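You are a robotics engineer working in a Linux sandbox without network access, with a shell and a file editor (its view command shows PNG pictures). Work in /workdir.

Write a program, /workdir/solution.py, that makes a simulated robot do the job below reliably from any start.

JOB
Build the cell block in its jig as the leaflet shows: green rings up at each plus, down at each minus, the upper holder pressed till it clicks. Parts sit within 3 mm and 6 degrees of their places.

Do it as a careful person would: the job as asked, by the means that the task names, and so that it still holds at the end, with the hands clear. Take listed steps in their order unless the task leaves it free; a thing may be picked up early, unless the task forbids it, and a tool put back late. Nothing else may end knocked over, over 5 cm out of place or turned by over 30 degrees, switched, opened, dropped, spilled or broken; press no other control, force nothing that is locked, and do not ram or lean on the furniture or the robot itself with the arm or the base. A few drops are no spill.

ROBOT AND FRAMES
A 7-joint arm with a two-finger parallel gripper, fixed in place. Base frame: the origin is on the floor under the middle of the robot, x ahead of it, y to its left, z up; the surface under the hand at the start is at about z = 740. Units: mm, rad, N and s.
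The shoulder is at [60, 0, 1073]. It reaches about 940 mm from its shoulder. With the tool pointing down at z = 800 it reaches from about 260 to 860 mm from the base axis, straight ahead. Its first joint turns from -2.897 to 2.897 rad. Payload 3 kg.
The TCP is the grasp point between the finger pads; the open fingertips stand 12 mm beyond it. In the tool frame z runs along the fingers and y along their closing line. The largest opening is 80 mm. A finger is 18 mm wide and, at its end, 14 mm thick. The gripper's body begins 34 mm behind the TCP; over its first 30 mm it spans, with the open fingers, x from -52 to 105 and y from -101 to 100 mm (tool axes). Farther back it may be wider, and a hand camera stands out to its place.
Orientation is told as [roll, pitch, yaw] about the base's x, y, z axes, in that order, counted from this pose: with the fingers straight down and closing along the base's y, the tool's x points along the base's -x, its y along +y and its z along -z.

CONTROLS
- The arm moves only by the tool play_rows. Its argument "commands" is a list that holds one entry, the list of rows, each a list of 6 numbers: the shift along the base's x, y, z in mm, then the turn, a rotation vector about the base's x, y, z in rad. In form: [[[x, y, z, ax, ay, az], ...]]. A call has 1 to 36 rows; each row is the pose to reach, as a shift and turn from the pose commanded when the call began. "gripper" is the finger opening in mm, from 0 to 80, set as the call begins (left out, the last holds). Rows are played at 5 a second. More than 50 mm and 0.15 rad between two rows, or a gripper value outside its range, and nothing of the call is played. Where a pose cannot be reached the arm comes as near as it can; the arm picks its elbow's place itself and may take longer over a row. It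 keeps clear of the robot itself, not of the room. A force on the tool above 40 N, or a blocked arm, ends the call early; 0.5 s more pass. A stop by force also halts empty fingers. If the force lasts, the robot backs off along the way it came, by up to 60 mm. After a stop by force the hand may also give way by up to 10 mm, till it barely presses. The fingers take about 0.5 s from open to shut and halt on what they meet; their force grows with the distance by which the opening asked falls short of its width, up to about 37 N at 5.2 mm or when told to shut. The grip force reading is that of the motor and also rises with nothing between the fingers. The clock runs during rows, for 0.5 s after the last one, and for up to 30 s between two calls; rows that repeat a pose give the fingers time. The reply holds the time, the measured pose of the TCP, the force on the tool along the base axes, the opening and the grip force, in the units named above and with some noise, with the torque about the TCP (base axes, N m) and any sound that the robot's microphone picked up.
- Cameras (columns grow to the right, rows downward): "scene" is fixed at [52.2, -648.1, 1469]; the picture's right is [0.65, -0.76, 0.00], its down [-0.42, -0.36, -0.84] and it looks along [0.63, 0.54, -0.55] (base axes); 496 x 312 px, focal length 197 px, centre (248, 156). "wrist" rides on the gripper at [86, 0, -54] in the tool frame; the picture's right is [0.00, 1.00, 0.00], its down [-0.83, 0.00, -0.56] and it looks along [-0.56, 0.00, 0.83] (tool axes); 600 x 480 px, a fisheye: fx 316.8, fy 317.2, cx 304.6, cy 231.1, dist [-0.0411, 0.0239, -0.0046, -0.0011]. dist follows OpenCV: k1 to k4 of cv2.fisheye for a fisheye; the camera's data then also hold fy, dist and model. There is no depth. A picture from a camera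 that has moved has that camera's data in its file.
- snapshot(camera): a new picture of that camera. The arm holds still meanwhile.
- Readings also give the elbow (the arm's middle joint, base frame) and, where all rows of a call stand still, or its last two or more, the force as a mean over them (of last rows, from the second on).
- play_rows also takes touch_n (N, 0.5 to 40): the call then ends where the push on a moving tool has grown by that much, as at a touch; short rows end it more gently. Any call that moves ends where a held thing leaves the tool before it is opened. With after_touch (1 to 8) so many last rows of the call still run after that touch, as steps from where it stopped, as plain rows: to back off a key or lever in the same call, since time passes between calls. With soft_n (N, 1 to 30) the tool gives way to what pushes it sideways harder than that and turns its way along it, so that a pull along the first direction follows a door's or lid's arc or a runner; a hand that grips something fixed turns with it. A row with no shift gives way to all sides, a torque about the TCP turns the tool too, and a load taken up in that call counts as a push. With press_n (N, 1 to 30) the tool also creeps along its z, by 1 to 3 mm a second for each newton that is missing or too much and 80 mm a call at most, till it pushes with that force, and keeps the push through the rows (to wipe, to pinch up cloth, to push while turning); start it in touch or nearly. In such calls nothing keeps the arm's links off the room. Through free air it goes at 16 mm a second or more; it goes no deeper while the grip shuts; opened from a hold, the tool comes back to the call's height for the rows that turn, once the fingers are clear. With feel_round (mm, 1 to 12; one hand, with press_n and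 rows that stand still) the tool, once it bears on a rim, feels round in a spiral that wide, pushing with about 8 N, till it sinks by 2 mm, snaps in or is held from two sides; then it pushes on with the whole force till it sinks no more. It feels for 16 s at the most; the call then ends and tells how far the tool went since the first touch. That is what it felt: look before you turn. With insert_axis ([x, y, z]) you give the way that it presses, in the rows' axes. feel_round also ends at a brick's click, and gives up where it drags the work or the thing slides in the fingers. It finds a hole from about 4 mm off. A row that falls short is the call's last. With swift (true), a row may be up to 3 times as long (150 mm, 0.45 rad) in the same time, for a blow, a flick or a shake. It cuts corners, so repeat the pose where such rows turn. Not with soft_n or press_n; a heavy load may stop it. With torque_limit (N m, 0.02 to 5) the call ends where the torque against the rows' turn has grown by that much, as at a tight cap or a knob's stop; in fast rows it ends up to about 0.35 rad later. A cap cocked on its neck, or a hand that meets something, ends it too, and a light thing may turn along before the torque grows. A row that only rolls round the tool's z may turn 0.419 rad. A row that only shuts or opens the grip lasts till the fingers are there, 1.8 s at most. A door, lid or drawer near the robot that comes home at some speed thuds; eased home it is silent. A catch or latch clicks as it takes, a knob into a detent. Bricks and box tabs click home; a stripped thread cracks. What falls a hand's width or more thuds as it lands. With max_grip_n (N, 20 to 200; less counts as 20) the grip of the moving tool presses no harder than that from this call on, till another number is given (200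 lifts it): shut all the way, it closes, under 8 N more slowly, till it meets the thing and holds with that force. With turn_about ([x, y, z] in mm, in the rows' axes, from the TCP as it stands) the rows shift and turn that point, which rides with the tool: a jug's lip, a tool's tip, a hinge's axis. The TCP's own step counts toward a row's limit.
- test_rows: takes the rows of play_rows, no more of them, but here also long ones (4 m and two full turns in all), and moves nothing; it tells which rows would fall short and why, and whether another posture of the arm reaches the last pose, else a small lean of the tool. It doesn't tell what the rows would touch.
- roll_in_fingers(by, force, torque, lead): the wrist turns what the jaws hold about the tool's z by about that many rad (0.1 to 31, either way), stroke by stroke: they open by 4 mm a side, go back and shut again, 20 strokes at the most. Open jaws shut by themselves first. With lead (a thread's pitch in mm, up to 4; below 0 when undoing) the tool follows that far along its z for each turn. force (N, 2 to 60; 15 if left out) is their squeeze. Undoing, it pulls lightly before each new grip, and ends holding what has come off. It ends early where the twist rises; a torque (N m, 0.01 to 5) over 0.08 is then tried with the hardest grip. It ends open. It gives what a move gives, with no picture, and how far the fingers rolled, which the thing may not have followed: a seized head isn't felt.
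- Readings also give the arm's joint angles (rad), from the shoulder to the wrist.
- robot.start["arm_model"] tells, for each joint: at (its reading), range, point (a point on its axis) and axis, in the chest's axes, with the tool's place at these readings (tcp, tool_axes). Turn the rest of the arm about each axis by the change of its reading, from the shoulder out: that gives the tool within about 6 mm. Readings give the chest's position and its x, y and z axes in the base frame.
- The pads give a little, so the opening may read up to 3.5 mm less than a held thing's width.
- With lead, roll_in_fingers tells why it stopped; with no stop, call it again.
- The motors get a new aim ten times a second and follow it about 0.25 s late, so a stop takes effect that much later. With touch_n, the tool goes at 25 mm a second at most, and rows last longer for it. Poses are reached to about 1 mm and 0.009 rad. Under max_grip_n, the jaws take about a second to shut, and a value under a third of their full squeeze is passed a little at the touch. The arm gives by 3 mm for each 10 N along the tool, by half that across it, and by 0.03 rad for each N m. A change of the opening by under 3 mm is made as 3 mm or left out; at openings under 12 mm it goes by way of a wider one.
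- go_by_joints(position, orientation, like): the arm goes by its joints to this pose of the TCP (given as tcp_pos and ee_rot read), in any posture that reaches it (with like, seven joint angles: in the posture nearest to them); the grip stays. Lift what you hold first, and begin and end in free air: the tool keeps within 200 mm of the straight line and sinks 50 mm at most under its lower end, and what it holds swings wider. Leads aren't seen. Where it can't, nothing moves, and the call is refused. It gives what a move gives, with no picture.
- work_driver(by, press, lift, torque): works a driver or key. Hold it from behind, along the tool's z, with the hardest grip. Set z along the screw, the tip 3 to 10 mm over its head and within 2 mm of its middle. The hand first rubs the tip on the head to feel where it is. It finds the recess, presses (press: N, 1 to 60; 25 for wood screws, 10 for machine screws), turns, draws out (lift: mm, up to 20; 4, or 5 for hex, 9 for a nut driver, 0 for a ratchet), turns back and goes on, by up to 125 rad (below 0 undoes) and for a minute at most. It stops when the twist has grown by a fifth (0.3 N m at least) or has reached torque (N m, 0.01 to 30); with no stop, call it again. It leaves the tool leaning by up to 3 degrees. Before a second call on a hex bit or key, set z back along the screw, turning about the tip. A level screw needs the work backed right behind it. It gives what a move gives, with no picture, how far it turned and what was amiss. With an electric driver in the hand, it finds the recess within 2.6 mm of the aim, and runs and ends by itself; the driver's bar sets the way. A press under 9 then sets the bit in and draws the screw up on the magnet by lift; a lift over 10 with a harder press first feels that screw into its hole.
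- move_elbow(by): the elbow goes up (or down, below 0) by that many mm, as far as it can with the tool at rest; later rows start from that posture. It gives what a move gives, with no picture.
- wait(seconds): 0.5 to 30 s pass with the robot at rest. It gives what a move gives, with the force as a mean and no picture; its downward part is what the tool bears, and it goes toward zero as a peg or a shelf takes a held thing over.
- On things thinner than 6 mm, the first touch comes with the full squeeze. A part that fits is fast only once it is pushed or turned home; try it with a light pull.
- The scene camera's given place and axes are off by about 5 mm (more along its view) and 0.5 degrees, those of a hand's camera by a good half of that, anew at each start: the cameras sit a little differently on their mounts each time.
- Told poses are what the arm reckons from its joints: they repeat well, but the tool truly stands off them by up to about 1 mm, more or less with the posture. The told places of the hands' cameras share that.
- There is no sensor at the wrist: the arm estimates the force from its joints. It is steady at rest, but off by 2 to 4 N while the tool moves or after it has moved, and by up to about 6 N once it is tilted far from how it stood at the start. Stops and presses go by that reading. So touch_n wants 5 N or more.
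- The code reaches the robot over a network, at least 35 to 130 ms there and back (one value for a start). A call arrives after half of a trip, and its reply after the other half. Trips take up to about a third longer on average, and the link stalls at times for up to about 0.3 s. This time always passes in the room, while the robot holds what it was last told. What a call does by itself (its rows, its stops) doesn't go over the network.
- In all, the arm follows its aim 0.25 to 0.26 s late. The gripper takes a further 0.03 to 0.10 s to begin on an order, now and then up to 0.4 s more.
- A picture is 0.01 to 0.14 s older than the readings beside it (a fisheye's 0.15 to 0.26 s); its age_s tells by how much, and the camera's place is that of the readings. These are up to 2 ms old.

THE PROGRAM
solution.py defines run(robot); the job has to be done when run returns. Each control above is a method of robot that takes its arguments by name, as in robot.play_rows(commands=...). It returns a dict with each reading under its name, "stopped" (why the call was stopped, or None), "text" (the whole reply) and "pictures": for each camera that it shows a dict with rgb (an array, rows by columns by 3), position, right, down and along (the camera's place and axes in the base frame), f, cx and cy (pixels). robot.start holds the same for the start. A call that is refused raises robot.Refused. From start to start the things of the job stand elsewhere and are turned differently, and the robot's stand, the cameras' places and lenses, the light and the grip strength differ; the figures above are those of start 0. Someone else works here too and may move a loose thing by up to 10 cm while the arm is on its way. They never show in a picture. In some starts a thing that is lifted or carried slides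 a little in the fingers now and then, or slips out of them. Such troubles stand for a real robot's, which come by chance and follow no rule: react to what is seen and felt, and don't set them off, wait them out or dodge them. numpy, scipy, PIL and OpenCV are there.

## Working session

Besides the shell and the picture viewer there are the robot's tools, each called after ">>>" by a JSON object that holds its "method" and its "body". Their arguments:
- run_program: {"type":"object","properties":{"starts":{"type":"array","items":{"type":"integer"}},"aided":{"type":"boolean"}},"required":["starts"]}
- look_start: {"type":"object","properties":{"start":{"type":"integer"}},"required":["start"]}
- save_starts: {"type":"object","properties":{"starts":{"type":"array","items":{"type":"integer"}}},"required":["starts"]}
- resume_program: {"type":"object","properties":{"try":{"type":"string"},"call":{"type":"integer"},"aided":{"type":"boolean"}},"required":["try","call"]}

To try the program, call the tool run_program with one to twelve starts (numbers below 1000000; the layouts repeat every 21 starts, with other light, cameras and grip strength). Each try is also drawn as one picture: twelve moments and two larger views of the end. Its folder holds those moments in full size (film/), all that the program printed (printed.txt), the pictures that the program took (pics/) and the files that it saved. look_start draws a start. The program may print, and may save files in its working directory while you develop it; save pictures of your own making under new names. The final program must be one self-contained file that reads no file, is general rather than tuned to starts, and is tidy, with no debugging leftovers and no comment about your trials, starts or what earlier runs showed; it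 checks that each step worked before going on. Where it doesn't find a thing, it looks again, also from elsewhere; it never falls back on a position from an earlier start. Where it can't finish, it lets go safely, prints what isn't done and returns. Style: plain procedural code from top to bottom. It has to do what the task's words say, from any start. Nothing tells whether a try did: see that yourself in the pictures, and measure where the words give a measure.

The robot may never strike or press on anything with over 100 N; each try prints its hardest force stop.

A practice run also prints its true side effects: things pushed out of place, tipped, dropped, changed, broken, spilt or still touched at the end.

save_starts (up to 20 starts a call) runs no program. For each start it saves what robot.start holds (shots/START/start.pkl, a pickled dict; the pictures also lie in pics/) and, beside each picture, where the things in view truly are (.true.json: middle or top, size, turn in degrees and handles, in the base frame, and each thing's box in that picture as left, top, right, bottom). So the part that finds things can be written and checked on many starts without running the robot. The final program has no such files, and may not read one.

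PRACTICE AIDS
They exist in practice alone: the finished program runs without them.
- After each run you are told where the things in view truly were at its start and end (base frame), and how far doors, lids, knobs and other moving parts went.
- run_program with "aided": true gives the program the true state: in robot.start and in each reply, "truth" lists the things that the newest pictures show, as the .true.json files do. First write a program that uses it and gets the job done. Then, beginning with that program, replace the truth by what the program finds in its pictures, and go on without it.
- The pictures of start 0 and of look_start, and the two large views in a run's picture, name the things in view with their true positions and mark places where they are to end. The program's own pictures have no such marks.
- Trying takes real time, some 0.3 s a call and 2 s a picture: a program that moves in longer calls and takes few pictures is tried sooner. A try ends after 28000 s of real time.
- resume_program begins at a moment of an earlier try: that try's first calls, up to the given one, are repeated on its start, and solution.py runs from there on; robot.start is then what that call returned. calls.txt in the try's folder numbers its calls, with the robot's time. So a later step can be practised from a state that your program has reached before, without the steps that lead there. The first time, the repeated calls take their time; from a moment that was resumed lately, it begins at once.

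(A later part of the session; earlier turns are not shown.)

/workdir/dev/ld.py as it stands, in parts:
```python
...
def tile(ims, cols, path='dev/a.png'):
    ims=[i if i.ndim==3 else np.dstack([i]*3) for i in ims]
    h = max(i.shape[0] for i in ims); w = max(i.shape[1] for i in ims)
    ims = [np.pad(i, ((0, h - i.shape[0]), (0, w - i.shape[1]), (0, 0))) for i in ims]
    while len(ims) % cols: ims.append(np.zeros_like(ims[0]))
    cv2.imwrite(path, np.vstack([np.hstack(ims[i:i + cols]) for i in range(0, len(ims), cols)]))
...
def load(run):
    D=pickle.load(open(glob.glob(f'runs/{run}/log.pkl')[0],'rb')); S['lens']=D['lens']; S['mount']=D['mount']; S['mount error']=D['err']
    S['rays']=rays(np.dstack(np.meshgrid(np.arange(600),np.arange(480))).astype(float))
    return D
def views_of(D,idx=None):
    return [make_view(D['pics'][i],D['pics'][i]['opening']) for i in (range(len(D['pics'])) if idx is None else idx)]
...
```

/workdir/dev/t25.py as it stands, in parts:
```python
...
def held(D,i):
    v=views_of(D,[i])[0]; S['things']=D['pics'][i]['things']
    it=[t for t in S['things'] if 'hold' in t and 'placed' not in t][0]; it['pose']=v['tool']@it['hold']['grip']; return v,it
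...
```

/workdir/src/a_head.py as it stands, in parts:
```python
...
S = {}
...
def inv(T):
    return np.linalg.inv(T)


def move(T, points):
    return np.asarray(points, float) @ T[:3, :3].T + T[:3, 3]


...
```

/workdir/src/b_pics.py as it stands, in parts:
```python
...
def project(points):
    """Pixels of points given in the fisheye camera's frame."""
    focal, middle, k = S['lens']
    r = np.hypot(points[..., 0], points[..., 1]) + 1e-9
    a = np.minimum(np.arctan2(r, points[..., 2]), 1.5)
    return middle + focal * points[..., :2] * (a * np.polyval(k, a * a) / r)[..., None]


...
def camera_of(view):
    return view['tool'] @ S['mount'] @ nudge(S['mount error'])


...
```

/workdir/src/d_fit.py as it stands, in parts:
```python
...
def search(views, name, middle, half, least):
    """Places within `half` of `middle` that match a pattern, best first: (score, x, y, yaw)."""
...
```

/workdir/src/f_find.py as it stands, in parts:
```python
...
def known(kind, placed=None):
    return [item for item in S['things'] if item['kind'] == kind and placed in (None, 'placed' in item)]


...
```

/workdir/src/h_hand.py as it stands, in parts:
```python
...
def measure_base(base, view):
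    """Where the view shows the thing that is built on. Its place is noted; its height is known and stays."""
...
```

>>> {"method": "run_program", "body": {"starts": [0,2,1,13,16,6]}}

```text
start 0: the program ran to its end; ended at 810 s after 434 calls; force stops 0; side effects: none; picture: runs/020_start0/film.png
truly, at the start (base frame, mm): black lower holder middle [749.0, 282.0, 776.0], turned 16.0 degrees; green sensing board middle [703.0, 608.0, 781.0], turned -15.0 degrees; banded cell middle [726.0, -148.0, 781.0], turned 20.0 degrees; banded cell middle [644.0, -8.0, 775.0], turned 143.0 degrees; banded cell middle [726.0, -194.0, 781.0], turned 114.0 degrees; banded cell middle [680.0, -194.0, 781.0], turned 67.0 degrees; banded cell middle [833.0, 10.0, 775.0], turned -86.0 degrees; banded cell middle [572.0, 315.0, 775.0], turned -113.0 degrees; banded cell middle [680.0, -102.0, 781.0], turned -121.0 degrees; banded cell middle [789.0, 387.0, 781.0], turned -152.0 degrees; banded cell middle [776.0, 431.0, 781.0], turned 114.0 degrees; banded cell middle [654.0, 520.0, 775.0], turned -4.0 degrees; banded cell middle [732.0, 418.0, 781.0], turned 67.0 degrees; banded cell middle [763.0, 475.0, 781.0], turned 20.0 degrees; tabbed nickel plate middle [602.0, -401.0, 750.0], turned -99.0 degrees; tabbed nickel plate middle [547.0, -166.0, 750.0], turned 130.0 degrees
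truly, at the end (base frame, mm): black lower holder middle [596.0, 149.0, 786.0], turned -90.0 degrees; banded cell middle [578.0, 88.0, 787.0], turned 168.0 degrees; banded cell middle [614.0, 88.0, 787.0], turned 98.0 degrees; tabbed nickel plate middle [596.0, 198.0, 835.0], turned -90.0 degrees; tabbed nickel plate middle [597.0, 100.0, 835.0], turned -90.0 degrees; tabbed nickel plate middle [596.0, 149.0, 835.0], turned 90.0 degrees; blue upper holder middle [596.0, 149.0, 821.0], turned 90.0 degrees; yellow cell caddy middle [703.0, -148.0, 752.0], turned -90.0 degrees; yellow cell caddy middle [754.0, 425.0, 752.0], turned -74.0 degrees; leaflet middle [996.0, 148.0, 873.0], turned -100.0 degrees
The cell block is built.
[434 p90] END 809.8

start 2: the program ran to its end; ended at 464 s after 227 calls; force stops 0; side effects: none; picture: runs/020_start2/film.png
truly, at the start (base frame, mm): black lower holder middle [742.0, 299.0, 776.0], turned -94.0 degrees; green sensing board middle [705.0, 633.0, 781.0], turned -20.0 degrees; banded cell middle [843.0, -115.0, 775.0], turned 11.0 degrees; banded cell middle [687.0, -78.0, 781.0], turned -46.0 degrees; banded cell middle [716.0, -136.0, 781.0], turned 95.0 degrees; banded cell middle [672.0, -122.0, 781.0], turned 48.0 degrees; banded cell middle [835.0, -4.0, 775.0], turned -128.0 degrees; banded cell middle [614.0, 395.0, 775.0], turned -128.0 degrees; banded cell middle [702.0, -35.0, 781.0], turned -140.0 degrees; banded cell middle [723.0, 440.0, 781.0], turned 165.0 degrees; banded cell middle [744.0, 482.0, 781.0], turned 71.0 degrees; banded cell middle [524.0, 450.0, 775.0], turned 76.0 degrees; banded cell middle [703.0, 502.0, 781.0], turned 24.0 degrees; banded cell middle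 [764.0, 523.0, 781.0], turned -23.0 degrees; tabbed nickel plate middle [506.0, -279.0, 750.0], turned 73.0 degrees; tabbed nickel plate middle [504.0, -140.0, 750.0], turned -86.0 degrees
truly, at the end (base frame, mm): black lower holder middle [595.0, 199.0, 786.0], turned -90.0 degrees; green sensing board middle [705.0, 633.0, 781.0], turned -20.0 degrees; banded cell middle [613.0, 211.0, 787.0], turned 41.0 degrees; banded cell middle [367.0, 467.0, 751.0], turned -179.0 degrees; banded cell middle [716.0, -136.0, 781.0], turned 95.0 degrees; banded cell middle [672.0, -122.0, 781.0], turned 48.0 degrees; banded cell middle [612.0, 162.0, 787.0], turned -115.0 degrees; banded cell middle [578.0, 261.0, 787.0], turned -161.0 degrees; banded cell middle [702.0, -35.0, 781.0], turned -140.0 degrees; banded cell middle [723.0, 440.0, 781.0], turned 165.0 degrees; banded cell middle [613.0, 261.0, 787.0], turned -169.0 degrees; banded cell middle [577.0, 212.0, 787.0], turned 31.0 degrees; banded cell middle [703.0, 502.0, 781.0], turned 24.0 degrees; banded cell middle [764.0, 523.0, 781.0], turned -23.0 degrees; tabbed nickel plate middle [506.0, -279.0, 750.0], turned 73.0 degrees; tabbed nickel plate middle [504.0, -140.0, 750.0], turned -86.0 degrees
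[97 p27] >> stopped in row 6: the held thing left the tool; the commanded pose is now the measured one {} , -3.491]
chest position: [0.1, -0.2, 1072.9]
chest axes: [[1.0, 0.0, 0.0], [0.0, 1.0, 0.0], [0.0, 0.0, 1.0]]
stopped in row 6: the held thing left the tool; the commanded pose is now the measured one
plus cell in the far row, column 5: the cell slipped out of the fingers
[189 p49] >> stopped in row 12: the held thing left the tool; the commanded pose is now the measured one {'heard': 'thud'} 
plus cell in the near row, column 5: the cell slipped out of the fingers
Stopped: row 15 steps farther than a row can; nothing moved. Not done: plus cell in the near row, column 5; minus cell in the far row, column 2; minus
[226 p60] END 464.4

start 1: the program ran to its end; ended at 950 s after 498 calls; force stops 0; side effects: none; picture: runs/020_start1/film.png
truly, at the start (base frame, mm): black lower holder middle [731.0, 200.0, 776.0], turned -85.0 degrees; green sensing board middle [556.0, 574.0, 781.0], turned 15.0 degrees; banded cell middle [931.0, -108.0, 775.0], turned 36.0 degrees; banded cell middle [722.0, -215.0, 781.0], turned -13.0 degrees; banded cell middle [778.0, -249.0, 781.0], turned 128.0 degrees; banded cell middle [733.0, -260.0, 781.0], turned 81.0 degrees; banded cell middle [802.0, -103.0, 775.0], turned 37.0 degrees; banded cell middle [582.0, 285.0, 775.0], turned 17.0 degrees; banded cell middle [712.0, -170.0, 781.0], turned -107.0 degrees; banded cell middle [725.0, 333.0, 781.0], turned -166.0 degrees; banded cell middle [698.0, 485.0, 775.0], turned 104.0 degrees; banded cell middle [502.0, 427.0, 775.0], turned -50.0 degrees; banded cell middle [677.0, 377.0, 781.0], turned 53.0 degrees; banded cell middle [721.0, 425.0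, 781.0], turned 6.0 degrees; tabbed nickel plate middle [472.0, -247.0, 750.0], turned 132.0 degrees; tabbed nickel plate middle [540.0, -350.0, 750.0], turned 101.0 degrees
truly, at the end (base frame, mm): black lower holder middle [594.0, 99.0, 786.0], turned -90.0 degrees; green sensing board middle [471.0, 249.0, 743.0], turned 74.0 degrees; banded cell middle [577.0, 62.0, 787.0], turned -4.0 degrees; banded cell middle [612.0, 87.0, 787.0], turned -155.0 degrees; banded cell middle [612.0, 112.0, 787.0], turned 67.0 degrees; banded cell middle [577.0, 38.0, 787.0], turned 176.0 degrees; banded cell middle [612.0, 38.0, 787.0], turned 43.0 degrees; banded cell middle [612.0, 161.0, 787.0], turned -168.0 degrees; banded cell middle [577.0, 161.0, 787.0], turned -94.0 degrees; banded cell middle [577.0, 136.0, 787.0], turned -66.0 degrees; banded cell middle [612.0, 136.0, 787.0], turned 30.0 degrees; tabbed nickel plate middle [472.0, -247.0, 750.0], turned 132.0 degrees; tabbed nickel plate middle [540.0, -350.0, 750.0], turned 101.0 degrees; tabbed nickel plate middle [588.0, -209.0, 750.0], turned 147.0 degrees; blue upper holder middle [711.0, -24.0, 748.0], turned -110.0 degrees; board stand middle [556.0, 574.0, 750.0], turned 15.0 degrees
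[73 p20] >> stopped in row 4: it sank and bears again, or is held from two sides; the commanded pose is now the measured one {} ion: [0.0, 0.0, 1072.9
chest axes: [[1.0, 0.0, 0.0], [0.0, 1.0, 0.0], [0.0, 0.0, 1.0]]
stopped in row 4: it sank and bears again, or is held from two sides; the commanded pose is now the measured one
[224 p47] >> stopped in row 4: it sank and bears again, or is held from two sides; the commanded pose is now the measured one {} ion: [0.0, 0.0, 1072.
chest axes: [[1.0, 0.0, 0.0], [0.0, 1.0, 0.0], [0.0, 0.0, 1.0]]
stopped in row 4: it sank and bears again, or is held from two sides; the commanded pose is now the measured one
board: the board would not go in
[405 p84] >> stopped in row 9: the held thing left the tool; the commanded pose is now the measured one {'heard': 'thud'} 
board: no board was found
board: no board was found
board: no board was found
board: no board was found
Stopped: gave up on the board. Not done: board; upper holder; nickel plate 1; nickel plate 2; nickel plate 3
[498 p124] END 950.3

start 13: the program ran to its end; ended at 457 s after 217 calls; force stops 0; side effects: none; picture: runs/020_start13/film.png
truly, at the start (base frame, mm): black lower holder middle [753.0, 192.0, 776.0], turned 137.0 degrees; green sensing board middle [582.0, 568.0, 781.0], turned -15.0 degrees; banded cell middle [833.0, -191.0, 775.0], turned 150.0 degrees; banded cell middle [669.0, -203.0, 781.0], turned -24.0 degrees; banded cell middle [717.0, -247.0, 781.0], turned 117.0 degrees; banded cell middle [671.0, -249.0, 781.0], turned 70.0 degrees; banded cell middle [763.0, -141.0, 775.0], turned -11.0 degrees; banded cell middle [637.0, 318.0, 775.0], turned 84.0 degrees; banded cell middle [667.0, -157.0, 781.0], turned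 -118.0 degrees; banded cell middle [738.0, 332.0, 781.0], turned -170.0 degrees; banded cell middle [811.0, 392.0, 775.0], turned 56.0 degrees; banded cell middle [655.0, 474.0, 750.0], turned 47.0 degrees; banded cell middle [694.0, 380.0, 781.0], turned 49.0 degrees; banded cell middle [742.0, 424.0, 781.0], turned 2.0 degrees; tabbed nickel plate middle [813.0, 22.0, 750.0], turned -73.0 degrees; tabbed nickel plate middle [575.0, -274.0, 750.0], turned 110.0 degrees
truly, at the end (base frame, mm): black lower holder middle [595.0, 100.0, 786.0], turned 90.0 degrees; green sensing board middle [582.0, 568.0, 781.0], turned -15.0 degrees; banded cell middle [612.0, 112.0, 787.0], turned -180.0 degrees; banded cell middle [577.0, 112.0, 787.0], turned -54.0 degrees; banded cell middle [717.0, -247.0, 781.0], turned 117.0 degrees; banded cell middle [671.0, -249.0, 781.0], turned 70.0 degrees; banded cell middle [612.0, 63.0, 787.0], turned 19.0 degrees; banded cell middle [577.0, 161.0, 787.0], turned 54.0 degrees; banded cell middle [667.0, -157.0, 781.0], turned -118.0 degrees; banded cell middle [738.0, 332.0, 781.0], turned -170.0 degrees; banded cell middle [613.0, 162.0, 787.0], turned -34.0 degrees; banded cell middle [445.0, 407.0, 750.0], turned -13.0 degrees; banded cell middle [694.0, 380.0, 781.0], turned 49.0 degrees; banded cell middle [742.0, 424.0, 781.0], turned 2.0 degrees; tabbed nickel plate middle [813.0, 22.0, 750.0], turned -73.0 degrees; tabbed nickel plate middle [575.0, -274.0, 750.0], turned 110.0 degrees
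lower holder: the fingers missed the lower holder
Stopped: row 16 steps farther than a row can; nothing moved. Not done: plus cell in the near row, column 5; minus cell in the far row, column 2; minus
[216 p53] END 457.4

start 16: the program ran to its end; ended at 1061 s after 528 calls; force stops 0; side effects: none; picture: runs/020_start16/film.png
truly, at the start (base frame, mm): black lower holder middle [729.0, 205.0, 776.0], turned 70.0 degrees; green sensing board middle [719.0, 525.0, 781.0], turned 3.0 degrees; banded cell middle [846.0, -150.0, 775.0], turned -70.0 degrees; banded cell middle [540.0, -213.0, 775.0], turned 101.0 degrees; banded cell middle [711.0, -264.0, 781.0], turned 116.0 degrees; banded cell middle [665.0, -266.0, 781.0], turned 69.0 degrees; banded cell middle [779.0, -136.0, 775.0], turned 82.0 degrees; banded cell middle [623.0, 267.0, 775.0], turned 136.0 degrees; banded cell middle [662.0, -174.0, 781.0], turned -119.0 degrees; banded cell middle [739.0, 339.0, 781.0], turned -160.0 degrees; banded cell middle [807.0, 439.0, 775.0], turned 57.0 degrees; banded cell middle [553.0, 378.0, 775.0], turned -70.0 degrees; banded cell middle [688.0, 379.0, 781.0], turned 59.0 degrees; banded cell middle [727.0, 430.0, 781.0], turned 12.0 degrees; tabbed nickel plate middle [651.0, -400.0, 750.0], turned -165.0 degrees; tabbed nickel plate middle [912.0, -197.0, 750.0], turned 85.0 degrees
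truly, at the end (base frame, mm): black lower holder middle [595.0, 101.0, 786.0], turned 90.0 degrees; banded cell middle [578.0, 39.0, 788.0], turned 170.0 degrees; banded cell middle [614.0, 39.0, 788.0], turned 88.0 degrees; tabbed nickel plate middle [598.0, 150.0, 835.0], turned -90.0 degrees; tabbed nickel plate middle [597.0, 100.0, 835.0], turned -90.0 degrees; tabbed nickel plate middle [597.0, 51.0, 835.0], turned -90.0 degrees; blue upper holder middle [597.0, 101.0, 821.0], turned 90.0 degrees; yellow cell caddy middle [686.0, -219.0, 752.0], turned -88.0 degrees; leaflet middle [966.0, 150.0, 873.0], turned -93.0 degrees; yellow cell caddy middle [710.0, 382.0, 752.0], turned -82.0 degrees
[480 p93] >> None {'heard': 'pop'} 
The cell block is built.
[528 p101] END 1060.5

start 6: the program ran to its end; ended at 1109 s after 548 calls; force stops 0; side effects: none; picture: runs/020_start6/film.png
truly, at the start (base frame, mm): black lower holder middle [833.0, 221.0, 776.0], turned 7.0 degrees; green sensing board middle [620.0, 547.0, 781.0], turned -18.0 degrees; banded cell middle [828.0, -166.0, 775.0], turned 46.0 degrees; banded cell middle [700.0, -233.0, 781.0], turned -61.0 degrees; banded cell middle [712.0, -297.0, 781.0], turned 80.0 degrees; banded cell middle [674.0, -271.0, 781.0], turned 33.0 degrees; banded cell middle [820.0, -114.0, 775.0], turned -169.0 degrees; banded cell middle [551.0, 290.0, 775.0], turned 8.0 degrees; banded cell middle [725.0, -195.0, 781.0], turned -155.0 degrees; banded cell middle [763.0, 346.0, 781.0], turned -166.0 degrees; banded cell middle [761.0, 392.0, 781.0], turned 100.0 degrees; banded cell middle [584.0, 457.0, 775.0], turned -31.0 degrees; banded cell middle [715.0, 390.0, 781.0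], turned 53.0 degrees; banded cell middle [759.0, 438.0, 781.0], turned 6.0 degrees; tabbed nickel plate middle [903.0, -196.0, 750.0], turned -33.0 degrees; tabbed nickel plate middle [822.0, -383.0, 750.0], turned -62.0 degrees
truly, at the end (base frame, mm): black lower holder middle [645.0, 100.0, 786.0], turned -90.0 degrees; green sensing board middle [521.0, 334.0, 743.0], turned -105.0 degrees; banded cell middle [663.0, 111.0, 787.0], turned 32.0 degrees; banded cell middle [627.0, 112.0, 787.0], turned -48.0 degrees; banded cell middle [627.0, 136.0, 787.0], turned -158.0 degrees; banded cell middle [628.0, 87.0, 787.0], turned -29.0 degrees; banded cell middle [627.0, 62.0, 787.0], turned -23.0 degrees; banded cell middle [627.0, 38.0, 787.0], turned 108.0 degrees; banded cell middle [663.0, 87.0, 787.0], turned -136.0 degrees; banded cell middle [662.0, 161.0, 787.0], turned -169.0 degrees; banded cell middle [627.0, 161.0, 787.0], turned -75.0 degrees; banded cell middle [662.0, 137.0, 787.0], turned 37.0 degrees; tabbed nickel plate middle [903.0, -196.0, 750.0], turned -33.0 degrees; tabbed nickel plate middle [673.0, -428.0, 750.0], turned -105.0 degrees; blue upper holder middle [808.0, 50.0, 748.0], turned -80.0 degrees; board stand middle [620.0, 547.0, 750.0], turned -18.0 degrees
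[62 p20] >> stopped in row 4: it sank and bears again, or is held from two sides; the commanded pose is now the measured one {} on: [0.0, -0.2, 1073.1
chest axes: [[1.0, 0.0, 0.0], [0.0, 1.0, 0.0], [0.0, 0.0, 1.0]]
stopped in row 4: it sank and bears again, or is held from two sides; the commanded pose is now the measured one
[293 p59] >> stopped in row 10: the held thing left the tool; the commanded pose is now the measured one {'heard': 'thud'} 
minus cell in the near row, column 4: the cell slipped out of the fingers
board: the board would not go in
board: no board was found
board: no board was found
board: no board was found
board: no board was found
Stopped: gave up on the board. Not done: board; upper holder; nickel plate 1; nickel plate 2; nickel plate 3
[548 p125] END 1108.8
```

```bash
cd /workdir; for s in 0 16 1 6; do echo == $s; awk '/STEP board/{f=1} /STEP upper/{f=0} /CHECKPOINT stock/{if(f)exit} f' runs/020_start$s/full.txt | grep -v "base\|locate\|settled" | cut -c1-150 | head -32; done
```

```text
== 0
[294 p65] STEP board
[298 p67] inspect [-0.   -0.2   0.19 -0.7   0.   -0.02] [ 0.19  0.68 -6.37  0.7   0.   -0.27]
[298 p67] PART board [703.36 608.49 747.5 ] [ -8.1   -6.06 -42.57] [70.    0.   69.58]
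[305 p69] pick board [ 0.2  -0.18  0.13  0.12 -0.14 -0.05] width 0.9 37.1
[311 p69] landed [ 0.5  -0.33  0.3   0.21 -0.29 -0.08] [1.7, -1.4, 2.4]
[314 p69] pick board [ 0.27  0.19  0.2  -0.11 -0.    0.11] width 0.7 36.8
[317 p70] board [-0.    1.09  0.    0.01  0.   -0.3 ] 0.83 overhang 0.8499999999999943
[324 p70] down [ 0.23  0.51  0.81 -0.16  0.   -0.12] [-1.5, -0.7, 2.6]
[325 p71] overhang -0.4000000000000057
[329 p72] placed [-0.   -2.74  2.79] [0.  0.  0.1] 0.73
[329 p72] CHECKPOINT 
== 16
[331 p67] STEP board
[335 p69] inspect [ 0.01  0.3   0.09  0.83 -0.    0.02] [ 0.43  0.07 -7.31 -0.83  0.    0.42]
[335 p69] PART board [719.29 525.5  747.5 ] [  3.01   1.15 -21.97] [-0.   -0.   67.83]
[343 p71] pick board [0.18 0.08 0.51 0.07 0.28 0.18] width 0.9 39.7
[350 p71] landed [ 0.07 -0.3  -0.89  0.24 -0.17 -0.11] [-1.6, -0.8, 1.2]
[353 p71] pick board [ 0.06  0.09 -0.3  -0.29  0.   -0.29] width 0.7 39.9
[356 p72] board [ 0.    1.11  0.   -0.24  0.   -0.33] 0.74 overhang 0.8499999999999943
[360 p72] down [  0.51  -1.15 -43.42   0.05  -0.57   0.31] [-1.9, -0.7, -0.1]
[361 p73] overhang 0.09999999999999432
[363 p74] board [-0.   -0.43  0.    0.23 -0.    0.55] 0.41 overhang -7.650000000000006
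[370 p74] landed [-1.26  0.24 -0.5  -0.13  0.51  0.22] [-0.3, 1.7, 6.7]
[373 p74] pick board [ 0.2  -0.15 -0.7   0.    0.23 -0.  ] width 0.7 40.4
[376 p75] board [-0.    0.62  0.    0.56  0.   -0.19] 0.34 overhang 5.349999999999994
[380 p75] landed [-0.22 -0.19 -0.03 -0.01 -0.06  0.21] [-1.7, 0.5, 6.4]
[386 p75] pick board [ 0.06  0.09  0.1   0.17  0.11 -0.  ] width 0.7 40.2
[389 p76] board [-0.    1.02  0.   -0.33  0.   -0.31] 0.66 overhang 1.0999999999999943
[392 p76] down [ 0.32  0.88  0.6   0.25  0.   -0.05] [-4.2, -3.0, 0.3]
[393 p77] overhang 0.09999999999999432
[397 p78] placed [-0.31 -1.89  2.32] [0.  0.  0.2] 0.72
[397 p78] CHECKPOINT 
== 1
[330 p68] STEP board
[334 p70] inspect [ 0.01  0.42  0.15  1.06 -0.    0.04] [ 0.44 -1.02 -6.82 -1.06 -0.   -0.42]
[334 p70] PART board [555.9  571.92 747.5 ] [14.81  0.    0.  ] [ 0.  0. 67.]
[341 p72] pick board [ 0.24  0.14  0.03 -0.23  0.17  0.31] width 0.8 31.6
[344 p73] board [ 0.   -0.19  0.   -0.34  0.   -0.32] 0.9 overhang -0.15000000000000568
[351 p73] down [ -0.82   0.27 -53.32   0.23   0.35   0.05] [-0.4, -2.7, 0.9]
[352 p74] overhang 4.099999999999994
[354 p75] board [ 0.   -0.18  0.    0.07  0.    0.18] 0.76 overhang 0.3499999999999943
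[361 p75] down [  0.11  -0.46 -52.87   0.41   0.52   0.26] [-1.8, -1.4, 0.9]
[362 p76] overhang 4.099999999999994
[364 p77] board [ 0.    0.12  0.    0.24  0.   -0.14] 0.8 overhang 0.3499999999999943
[371 p77] down [ -0.98  -0.77 -51.75   0.25   0.4    0.14] [-0.9, -1.9, 1.5]
[372 p78] overhang 4.099999999999994
[374 p79] board [-0.    0.55 -0.   -0.1   0.   -0.52] 0.71 overhang 0.5999999999999943
[381 p79] down [  0.24  -0.87 -50.93  -0.03   0.75   0.02] [-1.5, -1.4, 2.0]
[382 p80] overhang 3.5999999999999943
[384 p81] board [ 0.    0.28 -0.    0.14 -0.   -0.23] 0.71 overhang 0.3499999999999943
[391 p81] down [ -0.47  -1.06 -51.09  -0.     0.52  -0.1 ] [-1.6, -1.3, 1.8]
[392 p82] overhang 3.3499999999999943
[394 p83] board [ 0.   -0.1   0.   -0.07  0.   -0.01] 0.65 overhang 0.3499999999999943
[401 p83] down [ -0.15  -0.69 -51.18  -0.01   0.4    0.19] [-0.8, -0.3, 2.5]
[402 p84] overhang 3.0999999999999943
board: the board would not go in
[405 p84] >> stopped in row 9: the held thing left the tool; the commanded pose is now the measured one {'heard': 'thud'} 
== 6
[348 p75] STEP board
[352 p77] inspect [-0.01 -0.37  0.09 -1.04 -0.    0.02] [-0.12  0.04 -6.56  1.04  0.   -0.41]
[352 p77] PART board [620.92 546.63 747.5 ] [161.68   0.     0.  ] [-0.  0. 67.]
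[360 p79] pick board [-0.38 -0.38  0.14  0.    0.23 -0.  ] width 0.7 37.8
[363 p80] board [ 0.    0.27  0.   -0.33 -0.    0.18] 0.6 overhang -36.900000000000006
[367 p80] landed [-0.21 -0.62 -0.1  -0.04 -0.46 -0.1 ] [-1.1, -4.3, 6.7]
[370 p80] pick board [ 0.22  0.07 -0.4   0.23 -0.11  0.23] width 0.7 37.9
[373 p81] board [-0.    0.48  0.   -0.36  0.   -0.12] 0.29 overhang -36.900000000000006
[381 p81] landed [-0.02 -0.98 -0.31  0.04 -0.11 -0.01] [-1.0, -2.4, 8.0]
[388 p81] pick board [0.27 0.27 0.5  0.23 0.34 0.11] width 0.7 38.2
[391 p82] board [ 0.    0.54 -0.   -0.36 -0.   -0.18] 0.31 overhang -36.900000000000006
[396 p82] landed [-0.54 -1.12 -0.24 -0.07  0.06  0.22] [-1.6, -3.7, 7.1]
[400 p82] pick board [-0.08 -0.26  0.2   0.    0.11 -0.  ] width 0.7 37.7
[403 p83] board [-0.    0.53  0.    0.67  0.   -0.24] 0.21 overhang 27.849999999999994
[410 p83] landed [ 0.49 -0.27 -0.12 -0.02 -0.12  0.16] [-1.1, -3.4, 7.1]
[417 p83] pick board [ 0.39 -0.08  0.1  -0.29  0.17 -0.11] width 0.7 37.7
[420 p84] board [ 0.    0.38  0.   -0.41  0.   -0.06] 0.27 overhang -35.150000000000006
[428 p84] landed [-0.7  -1.04 -0.17 -0.01 -0.34  0.05] [-0.9, -2.7, 7.1]
[432 p84] pick board [-0.15 -0.14 -0.6  -0.17  0.23  0.  ] width 0.7 37.9
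[435 p85] board [-0.    0.6   0.    0.65  0.   -0.36] 0.21 overhang 27.849999999999994
[441 p85] landed [-0.03  0.29 -0.54  0.02  0.45  0.33] [-0.5, -0.6, 2.9]
[448 p85] pick board [ 0.53 -0.32 -0.1   0.11 -0.   -0.23] width 0.7 38.3
board: the board would not go in
[456 p85] landed [ 0.03 -0.22  0.1   0.23 -0.   -0.29] [0.4, -1.5, 0.0]
```

```bash
cd /workdir && cat > dev/t31.py <<'E'
exec(open('/workdir/dev/t25.py').read().split("if __name__")[0])
ims=[]
for run,idx in (('020_start1',(73,74,78)),('020_start16',(72,73,74)),('020_start6',(80,)),('020_start0',(71,))):
    D=load(run)
    for i in idx:
        v=views_of(D,[i])[0]
        ims.append(cv2.resize((255*np.clip(v['rgb'][10:250,272:338,::-1]/255,0,1)**.6).astype(np.uint8),None,fx=3,fy=3,interpolation=cv2.INTER_CUBIC))
tile(ims,8)
E
python dev/t31.py
```

```text
(no output)
```

View /workdir/dev/a.png

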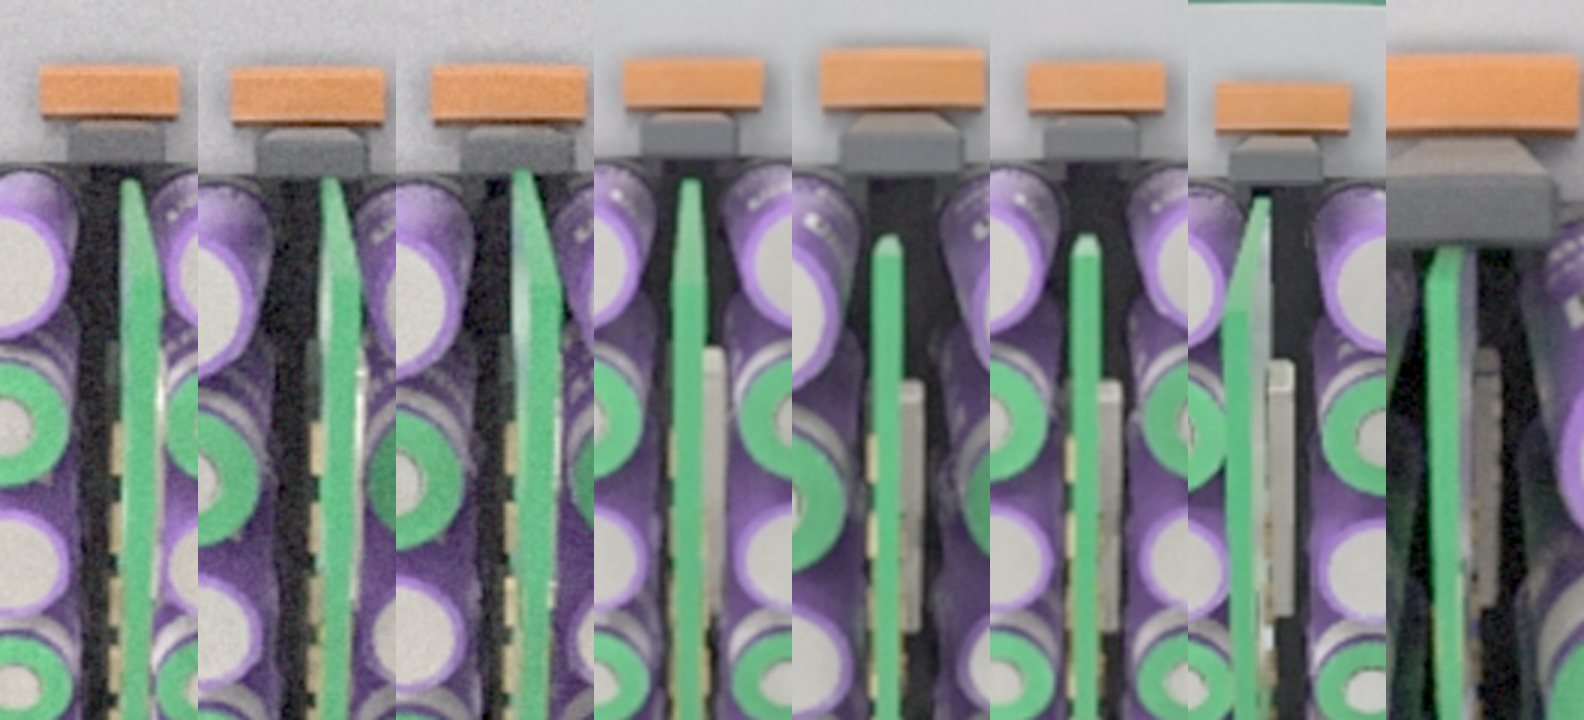

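```bash
cd /workdir && cat > dev/t34.py <<'E'
exec(open('/workdir/dev/t25.py').read().split("if __name__")[0])
def prof(v,T,xs,ys,z):
    px=project(move(inv(camera_of(v))@T,[[(u,y,z) for u in xs] for y in ys])).astype(np.float32)
    return cv2.remap(v['rgb'],px,None,cv2.INTER_CUBIC)
for run,idx in (('020_start1',(73,75,77)),('020_start16',(72,76)),('020_start6',(80,)),('020_start0',(70,)),('018_start15',(70,))):
    D=load(run)
    for i in idx:
        v,it=held(D,i); S['held']=it; S['jig']=known('jig')[0]
        base=known('lower holder')[0]
        d=debug; debug=lambda *a:None
        T=measure_base(base,v); debug=d
        side=np.sign(move(inv(T),camera_of(v)[:3,3])[0])
        xs=np.arange(72,88,.1)
        p=prof(v,T,side*xs,(-5,-4,-3,3,4,5),72.2).mean((0,2))
        g=gaussian_filter1d(p,3,order=1)
        k=g[:85].argmax()
        print(run,i,'cam',move(inv(T),camera_of(v)[:3,3]),'post inner',xs[k].round(2),'dz',(T[2,3]-base['pose'][2,3]).round(2),p[::10].round())
E
python dev/t34.py
```

```text
020_start1 73 cam [ 86.03   1.76 210.27] post inner 77.6 dz 0.81 [ 41.  32.  26.  24.  24.  26.  64.  73.  72.  72.  76.  96.  36.  97. 124. 119.]
020_start1 75 cam [ 86.33  -0.36 210.83] post inner 77.3 dz 0.66 [ 53.  52.  48.  46.  34.  28.  65.  73.  77.  77.  79.  97.  52.  77. 121. 119.]
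020_start1 77 cam [ 87.67   0.76 209.91] post inner 77.7 dz 0.78 [ 42.  30.  25.  28.  26.  24.  62.  73.  74.  76.  76. 103.  81.  35. 127. 116.]
020_start16 72 cam [ 85.36  -0.1  209.68] post inner 77.4 dz 0.86 [ 19.  20.  22.  27.  27.  36.  67.  78.  78.  78.  81. 102.  42.  94. 121. 121.]
020_start16 76 cam [ 86.91  -0.87 209.66] post inner 77.4 dz 0.79 [ 22.  23.  23.  27.  26.  36.  70.  80.  78.  78.  83. 105.  78.  44. 127. 122.]
020_start6 80 cam [ 88.45  -2.4  214.6 ] post inner 77.8 dz 0.64 [ 47.  40.  32.  31.  25.  36.  66.  71.  71.  71.  79. 105. 100.  43. 110. 116.]
020_start0 70 cam [ 86.67  -1.93 213.33] post inner 77.4 dz 0.83 [ 20.  17.  19.  24.  22.  37.  68.  72.  72.  72.  84. 110.  61.  79. 127. 124.]
018_start15 70 cam [ 85.74   2.11 212.08] post inner 77.5 dz 0.69 [ 30.  27.  29.  30.  28.  40.  74.  81.  80.  79.  87.  94.  46. 103. 120. 120.]
```

```bash
cd /workdir && grep -v "^chest\|^stopped" runs/020_start2/full.txt | awk '/far row, column 5/{f=1} f' | cut -c1-170 | head -24; echo ...;  grep -v "^chest\|^stopped" runs/020_start2/full.txt | tail -20 | cut -c1-200; echo; head -12 runs/020_start13/full.txt | cut -c1-170; tail -12 runs/020_start13/full.txt | cut -c1-200
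```

```text
[85 p25] STEP plus cell in the far row, column 5
[85 p25] PART cell [835.49  -1.97 775.21] [30.  0.  0.] [-0. -0. 27.]
[87 p26] locate cell [ 0.73 -1.   -0.32] 0.74
[89 p27] locate cell [ 0.06 -0.16  0.38] 0.82
[96 p27] pick cell [-0.65  0.7   0.48  0.17  0.11 -0.14] width 20.9 32.1
[97 p27] >> stopped in row 6: the held thing left the tool; the commanded pose is now the measured one {} , -3.491]
plus cell in the far row, column 5: the cell slipped out of the fingers
[115 p35] CHECKPOINT stock
[115 p35] STEP plus cell in the far row, column 5
[115 p35] PART cell [835.15  -1.47 775.05] [30.  0.  0.] [ 0. -0. 27.]
[117 p36] locate cell [ 0.99 -0.98 -0.12] 0.72
[119 p37] locate cell [-0.01  0.07 -0.17] 0.78
[122 p37] pick cell [ 0.27  0.    0.07  0.   -0.23  0.26] width 20.9 31.9
[125 p38] grip [ 0.05 -0.16  0.06 -0.2  -0.37  0.09] [0.74, 0.68, 0.62, 0.62, 0.19, 0.33, 0.3, 0.43, 0.62, 0.62, 0.62]
[125 p38] base [ 0.39 -0.47  0.63  0.    0.   -0.29] 0.79
[131 p38] settled [ 0.2  -0.58  0.22 -0.03  0.04  0.19] [-0.5, 0.4, 0.0]
[132 p38] down [ 0.06 -0.29  0.32 -0.03 -0.02  0.2 ] [0.9, 0.0, 1.0]
[136 p39] placed [-0.2  -0.75  1.05] [0. 0. 0.] 0.87
[136 p39] CHECKPOINT 
[136 p39] STEP plus cell in the near row, column 1
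[136 p39] PART cell [612.82 396.73 775.24] [60.  0.  0.] [-0.  0. 27.]
[138 p40] locate cell [ 0.96 -0.81 -0.8 ] 0.72
[140 p41] locate cell [ 0.04 -0.04  0.71] 0.8
[144 p41] pick cell [ 0.06 -0.24 -0.05 -0.11  0.   -0.39] width 20.9 31.7
...
[176 p46] down [-0.39  0.17  0.4  -0.07 -0.   -0.08] [-0.7, -0.7, 1.8]
[180 p47] placed [-0.25 -0.42  1.  ] [0. 0. 0.] 0.91
[180 p47] CHECKPOINT 
[180 p47] STEP plus cell in the near row, column 5
[180 p47] PART cell [687.71 -75.71 780.8 ] [30.  0.  0.] [-0.  0. 27.]
[182 p48] locate cell [ 0.27 -1.03  1.68] 0.71
[184 p49] locate cell [ 0.21 -0.11 -1.52] 0.73
[187 p49] pick cell [-0.52 -0.13  0.56  0.17  0.11  0.21] width 20.9 32.2
[189 p49] >> stopped in row 12: the held thing left the tool; the commanded pose is now the measured one {'heard': 'thud'} 
plus cell in the near row, column 5: the cell slipped out of the fingers
[207 p57] CHECKPOINT stock
[207 p57] STEP plus cell in the near row, column 5
[207 p57] nearer cell [527.    69.82 751.81] [181.56   1.01 -36.99] [0. 0. 0.] [368.09 467.63 775.  ]
[209 p58] locate cell [-0.08  0.35 -1.64] 0.51
[211 p59] locate cell [ 0.    0.03 -0.21] 0.67
[217 p59] pick cell [ 0.52  0.06  0.26 -0.2   0.01  0.27] width 20.2 32.4
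Stopped: row 15 steps farther than a row can; nothing moved. Not done: plus cell in the near row, column 5; minus cell in the far row, column 2; minus cell in the far row, column 4; minus cell in the 
[221 p60] grip [-0.58 -0.24  0.62 -0.38 -0.33  0.5 ] [1.0, 0.88, 0.88, 0.88, 0.88, 0.88, 0.42, 0.88, 0.88, 0.88, 0.88]
[224 p60] landed [-0.53 -0.6   0.84 -0.21 -0.03  0.06] [-0.8, -0.9, 2.1]
[226 p60] END 464.4

[10 p5] marks [1. 0. 1. 0. 1. 0.]
[26 p13] CHECKPOINT 
[26 p13] STEP lower holder
[26 p13] PART lower holder [752.4  193.21 740.26] [47.52  0.    0.  ] [-80.2   0.   74.5]
[28 p14] locate lower holder [ 0.34 -0.31  0.66] 0.96
[30 p15] locate lower holder [-0.   -0.02  0.12] 0.49
[33 p15] pick lower holder [-0.01 -0.52  0.24 -0.29  0.11  0.18] width 0.0 29.3
lower holder: the fingers missed the lower holder
[51 p23] CHECKPOINT stock
[51 p23] STEP lower holder
[51 p23] PART lower holder [734.05 132.58 740.2 ] [48.7  0.   0. ] [-80.2   0.   74.5]
[53 p24] locate lower holder [ 0.72 -0.68  0.95] 0.85
[179 p49] locate cell [ 0.07 -0.1   0.12] 0.69
[186 p49] pick cell [ 0.38  0.09 -0.32  0.07  0.    0.26] width 19.9 39.1
[190 p50] grip [-0.1  -0.2  -0.65 -0.07  0.43 -0.11] [0.8, 0.76, 0.69, 0.7, 0.68, 0.69, -0.05, 0.66, 0.7, 0.68, 0.69]
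[193 p50] landed [-0.67 -0.45  0.39  0.12  0.26 -0.14] [1.0, 0.1, 3.6]
[195 p50] nearer cell [444.36 407.27 750.5 ] [-12.91   8.26  36.07] [0. 0. 0.] [444.36 407.27 775.  ]
[198 p51] locate cell [ 0.88  0.53 -0.76] 0.67
[200 p52] locate cell [-0.11 -0.1  -0.26] 0.73
[207 p52] pick cell [ 0.14  0.47  0.12 -0.03  0.01 -0.11] width 19.9 39.2
Stopped: row 16 steps farther than a row can; nothing moved. Not done: plus cell in the near row, column 5; minus cell in the far row, column 2; minus cell in the far row, column 4; minus cell in the 
[211 p53] grip [-0.31 -0.19  0.42  0.55 -0.23 -0.84] [0.92, 0.84, 0.8, 0.8, 0.8, 0.8, 0.13, 0.76, 0.76, 0.8, 0.8]
[214 p53] landed [-1.24 -0.32  0.63  0.07  0.07  0.18] [-1.5, -1.0, 4.2]
[216 p53] END 457.4
```

View /workdir/runs/020_start13/film.png

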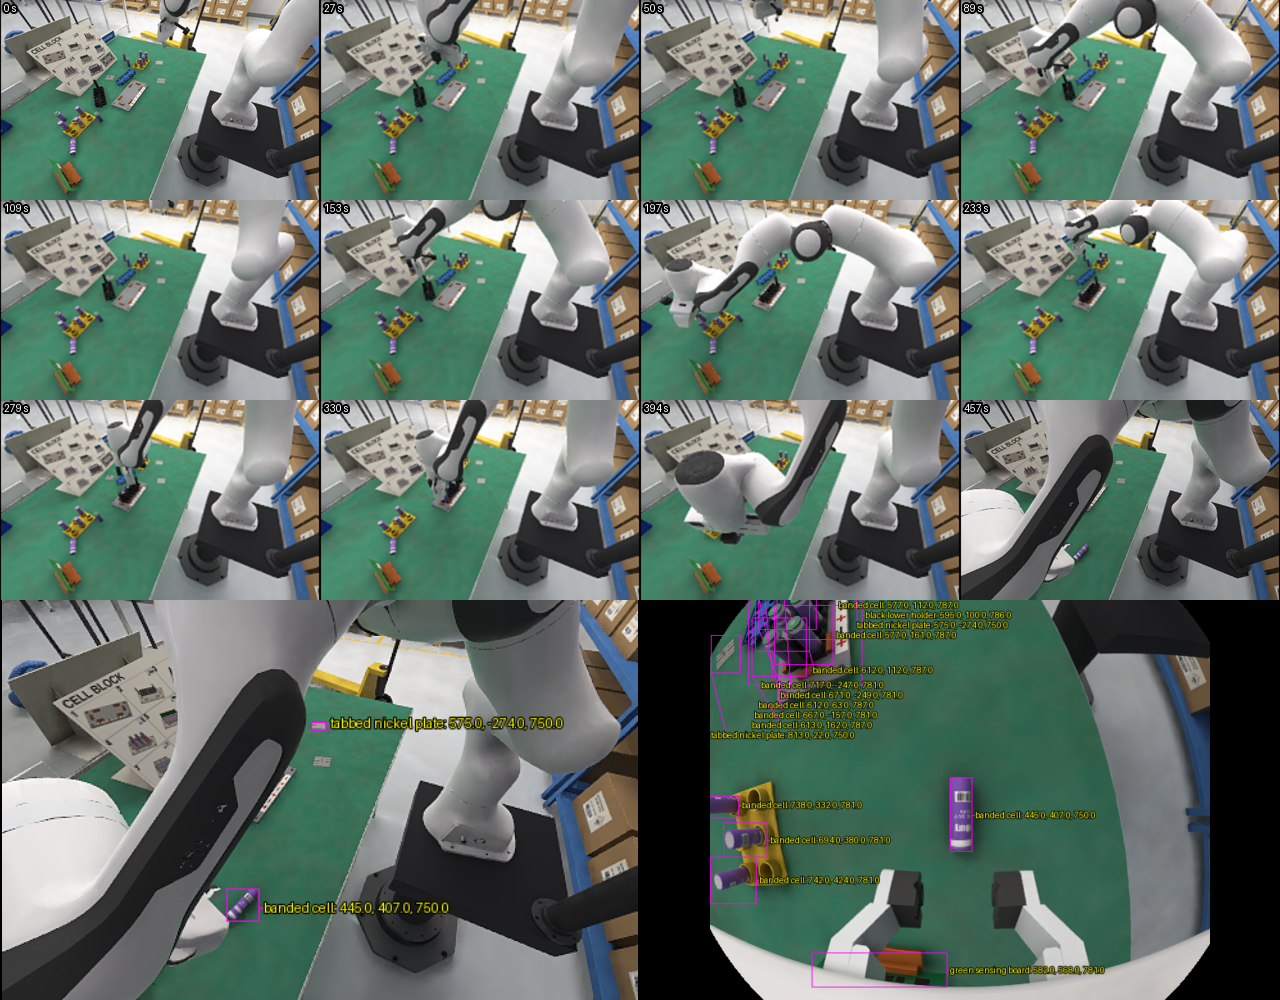

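```bash
cd /workdir && for d in runs/0{09,10,11,12,13,14,15,16,17,18,20}_*; do f=$d/full.txt; [ -f $f ] || f=$d/printed.txt; n=$(grep -c "\] pick " $f); echo "$d picks=$n $(grep -B3 'left the tool' $f | grep -o 'pick [a-z]* \|stopped in row [0-9]*: the held\|thud' | uniq | tr '\n' ' ')"; done; echo; cat > dev/slides.py <<'E'
import glob,re,sys
for f in sorted(glob.glob('/workdir/runs/0*/full.txt')):
    kind=None
    for l in open(f):
        m=re.search(r'\] pick (\w+)',l)
        if m: kind=m.group(1)
        m=re.search(r'\] grip \[(.*?)\]',l)
        if m and kind!='board':
            x=[float(a) for a in m.group(1).split()]
            if max(abs(x[0]),abs(x[2]),abs(x[4]))>1.8: print(f.split('/')[3],kind,l.strip()[:75])
E
python dev/slides.py
```

```text
runs/009_start0 picks=0 
runs/009_start13 picks=0 
runs/009_start15 picks=0 
runs/009_start16 picks=0 
runs/009_start2 picks=0 
runs/009_start6 picks=0 
runs/010_start0 picks=11 
runs/010_start16 picks=6 
runs/011_start1 picks=7 pick cell  stopped in row 6: the held 
runs/011_start13 picks=7 pick cell  stopped in row 6: the held thud stopped in row 6: the held 
runs/011_start16 picks=13 
runs/011_start2 picks=11 
runs/012_start16 picks=1 
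runs/013_start16 picks=2 
runs/014_start16 picks=0 
runs/015_start16 picks=1 
runs/016_start16 picks=1 
runs/017_start16 picks=4 
runs/018_start0 picks=15 
runs/018_start15 picks=19 
runs/018_start17 picks=15 
runs/018_start2 picks=14 
runs/020_start0 picks=19 
runs/020_start1 picks=15 stopped in row 9: the held thud 
runs/020_start13 picks=9 
runs/020_start16 picks=23 
runs/020_start2 picks=9 pick cell  stopped in row 6: the held pick cell  stopped in row 12: the held thud 
runs/020_start6 picks=21 pick cell  stopped in row 10: the held thud 

018_start15 cell [189 p44] grip [ 1.81 -0.7  -0.47  0.67 -0.14  0.38] [0.58, 0.58, 0.57, 0.6
020_start1 cell [180 p40] grip [ 0.01 -0.37  6.31  0.67 -2.54 -0.45] [0.34, 0.83, 0.79, 0.7
020_start1 cell [301 p63] grip [ 2.71 -0.63 -2.95 -0.7  -1.88 -0.26] [0.58, 0.58, 0.6, 0.58
020_start16 cell [204 p44] grip [ 3.29  1.06 -1.6   0.13 -1.72 -0.04] [0.59, 0.56, 0.68, 0.6
020_start16 cell [245 p52] grip [ 3.12  1.05 -1.65 -0.06 -1.67 -0.1 ] [0.59, 0.56, 0.62, 0.6
020_start16 cell [281 p60] grip [ 3.74  0.82 -2.45  0.55 -1.89 -0.2 ] [0.57, 0.52, 0.57, 0.5
```

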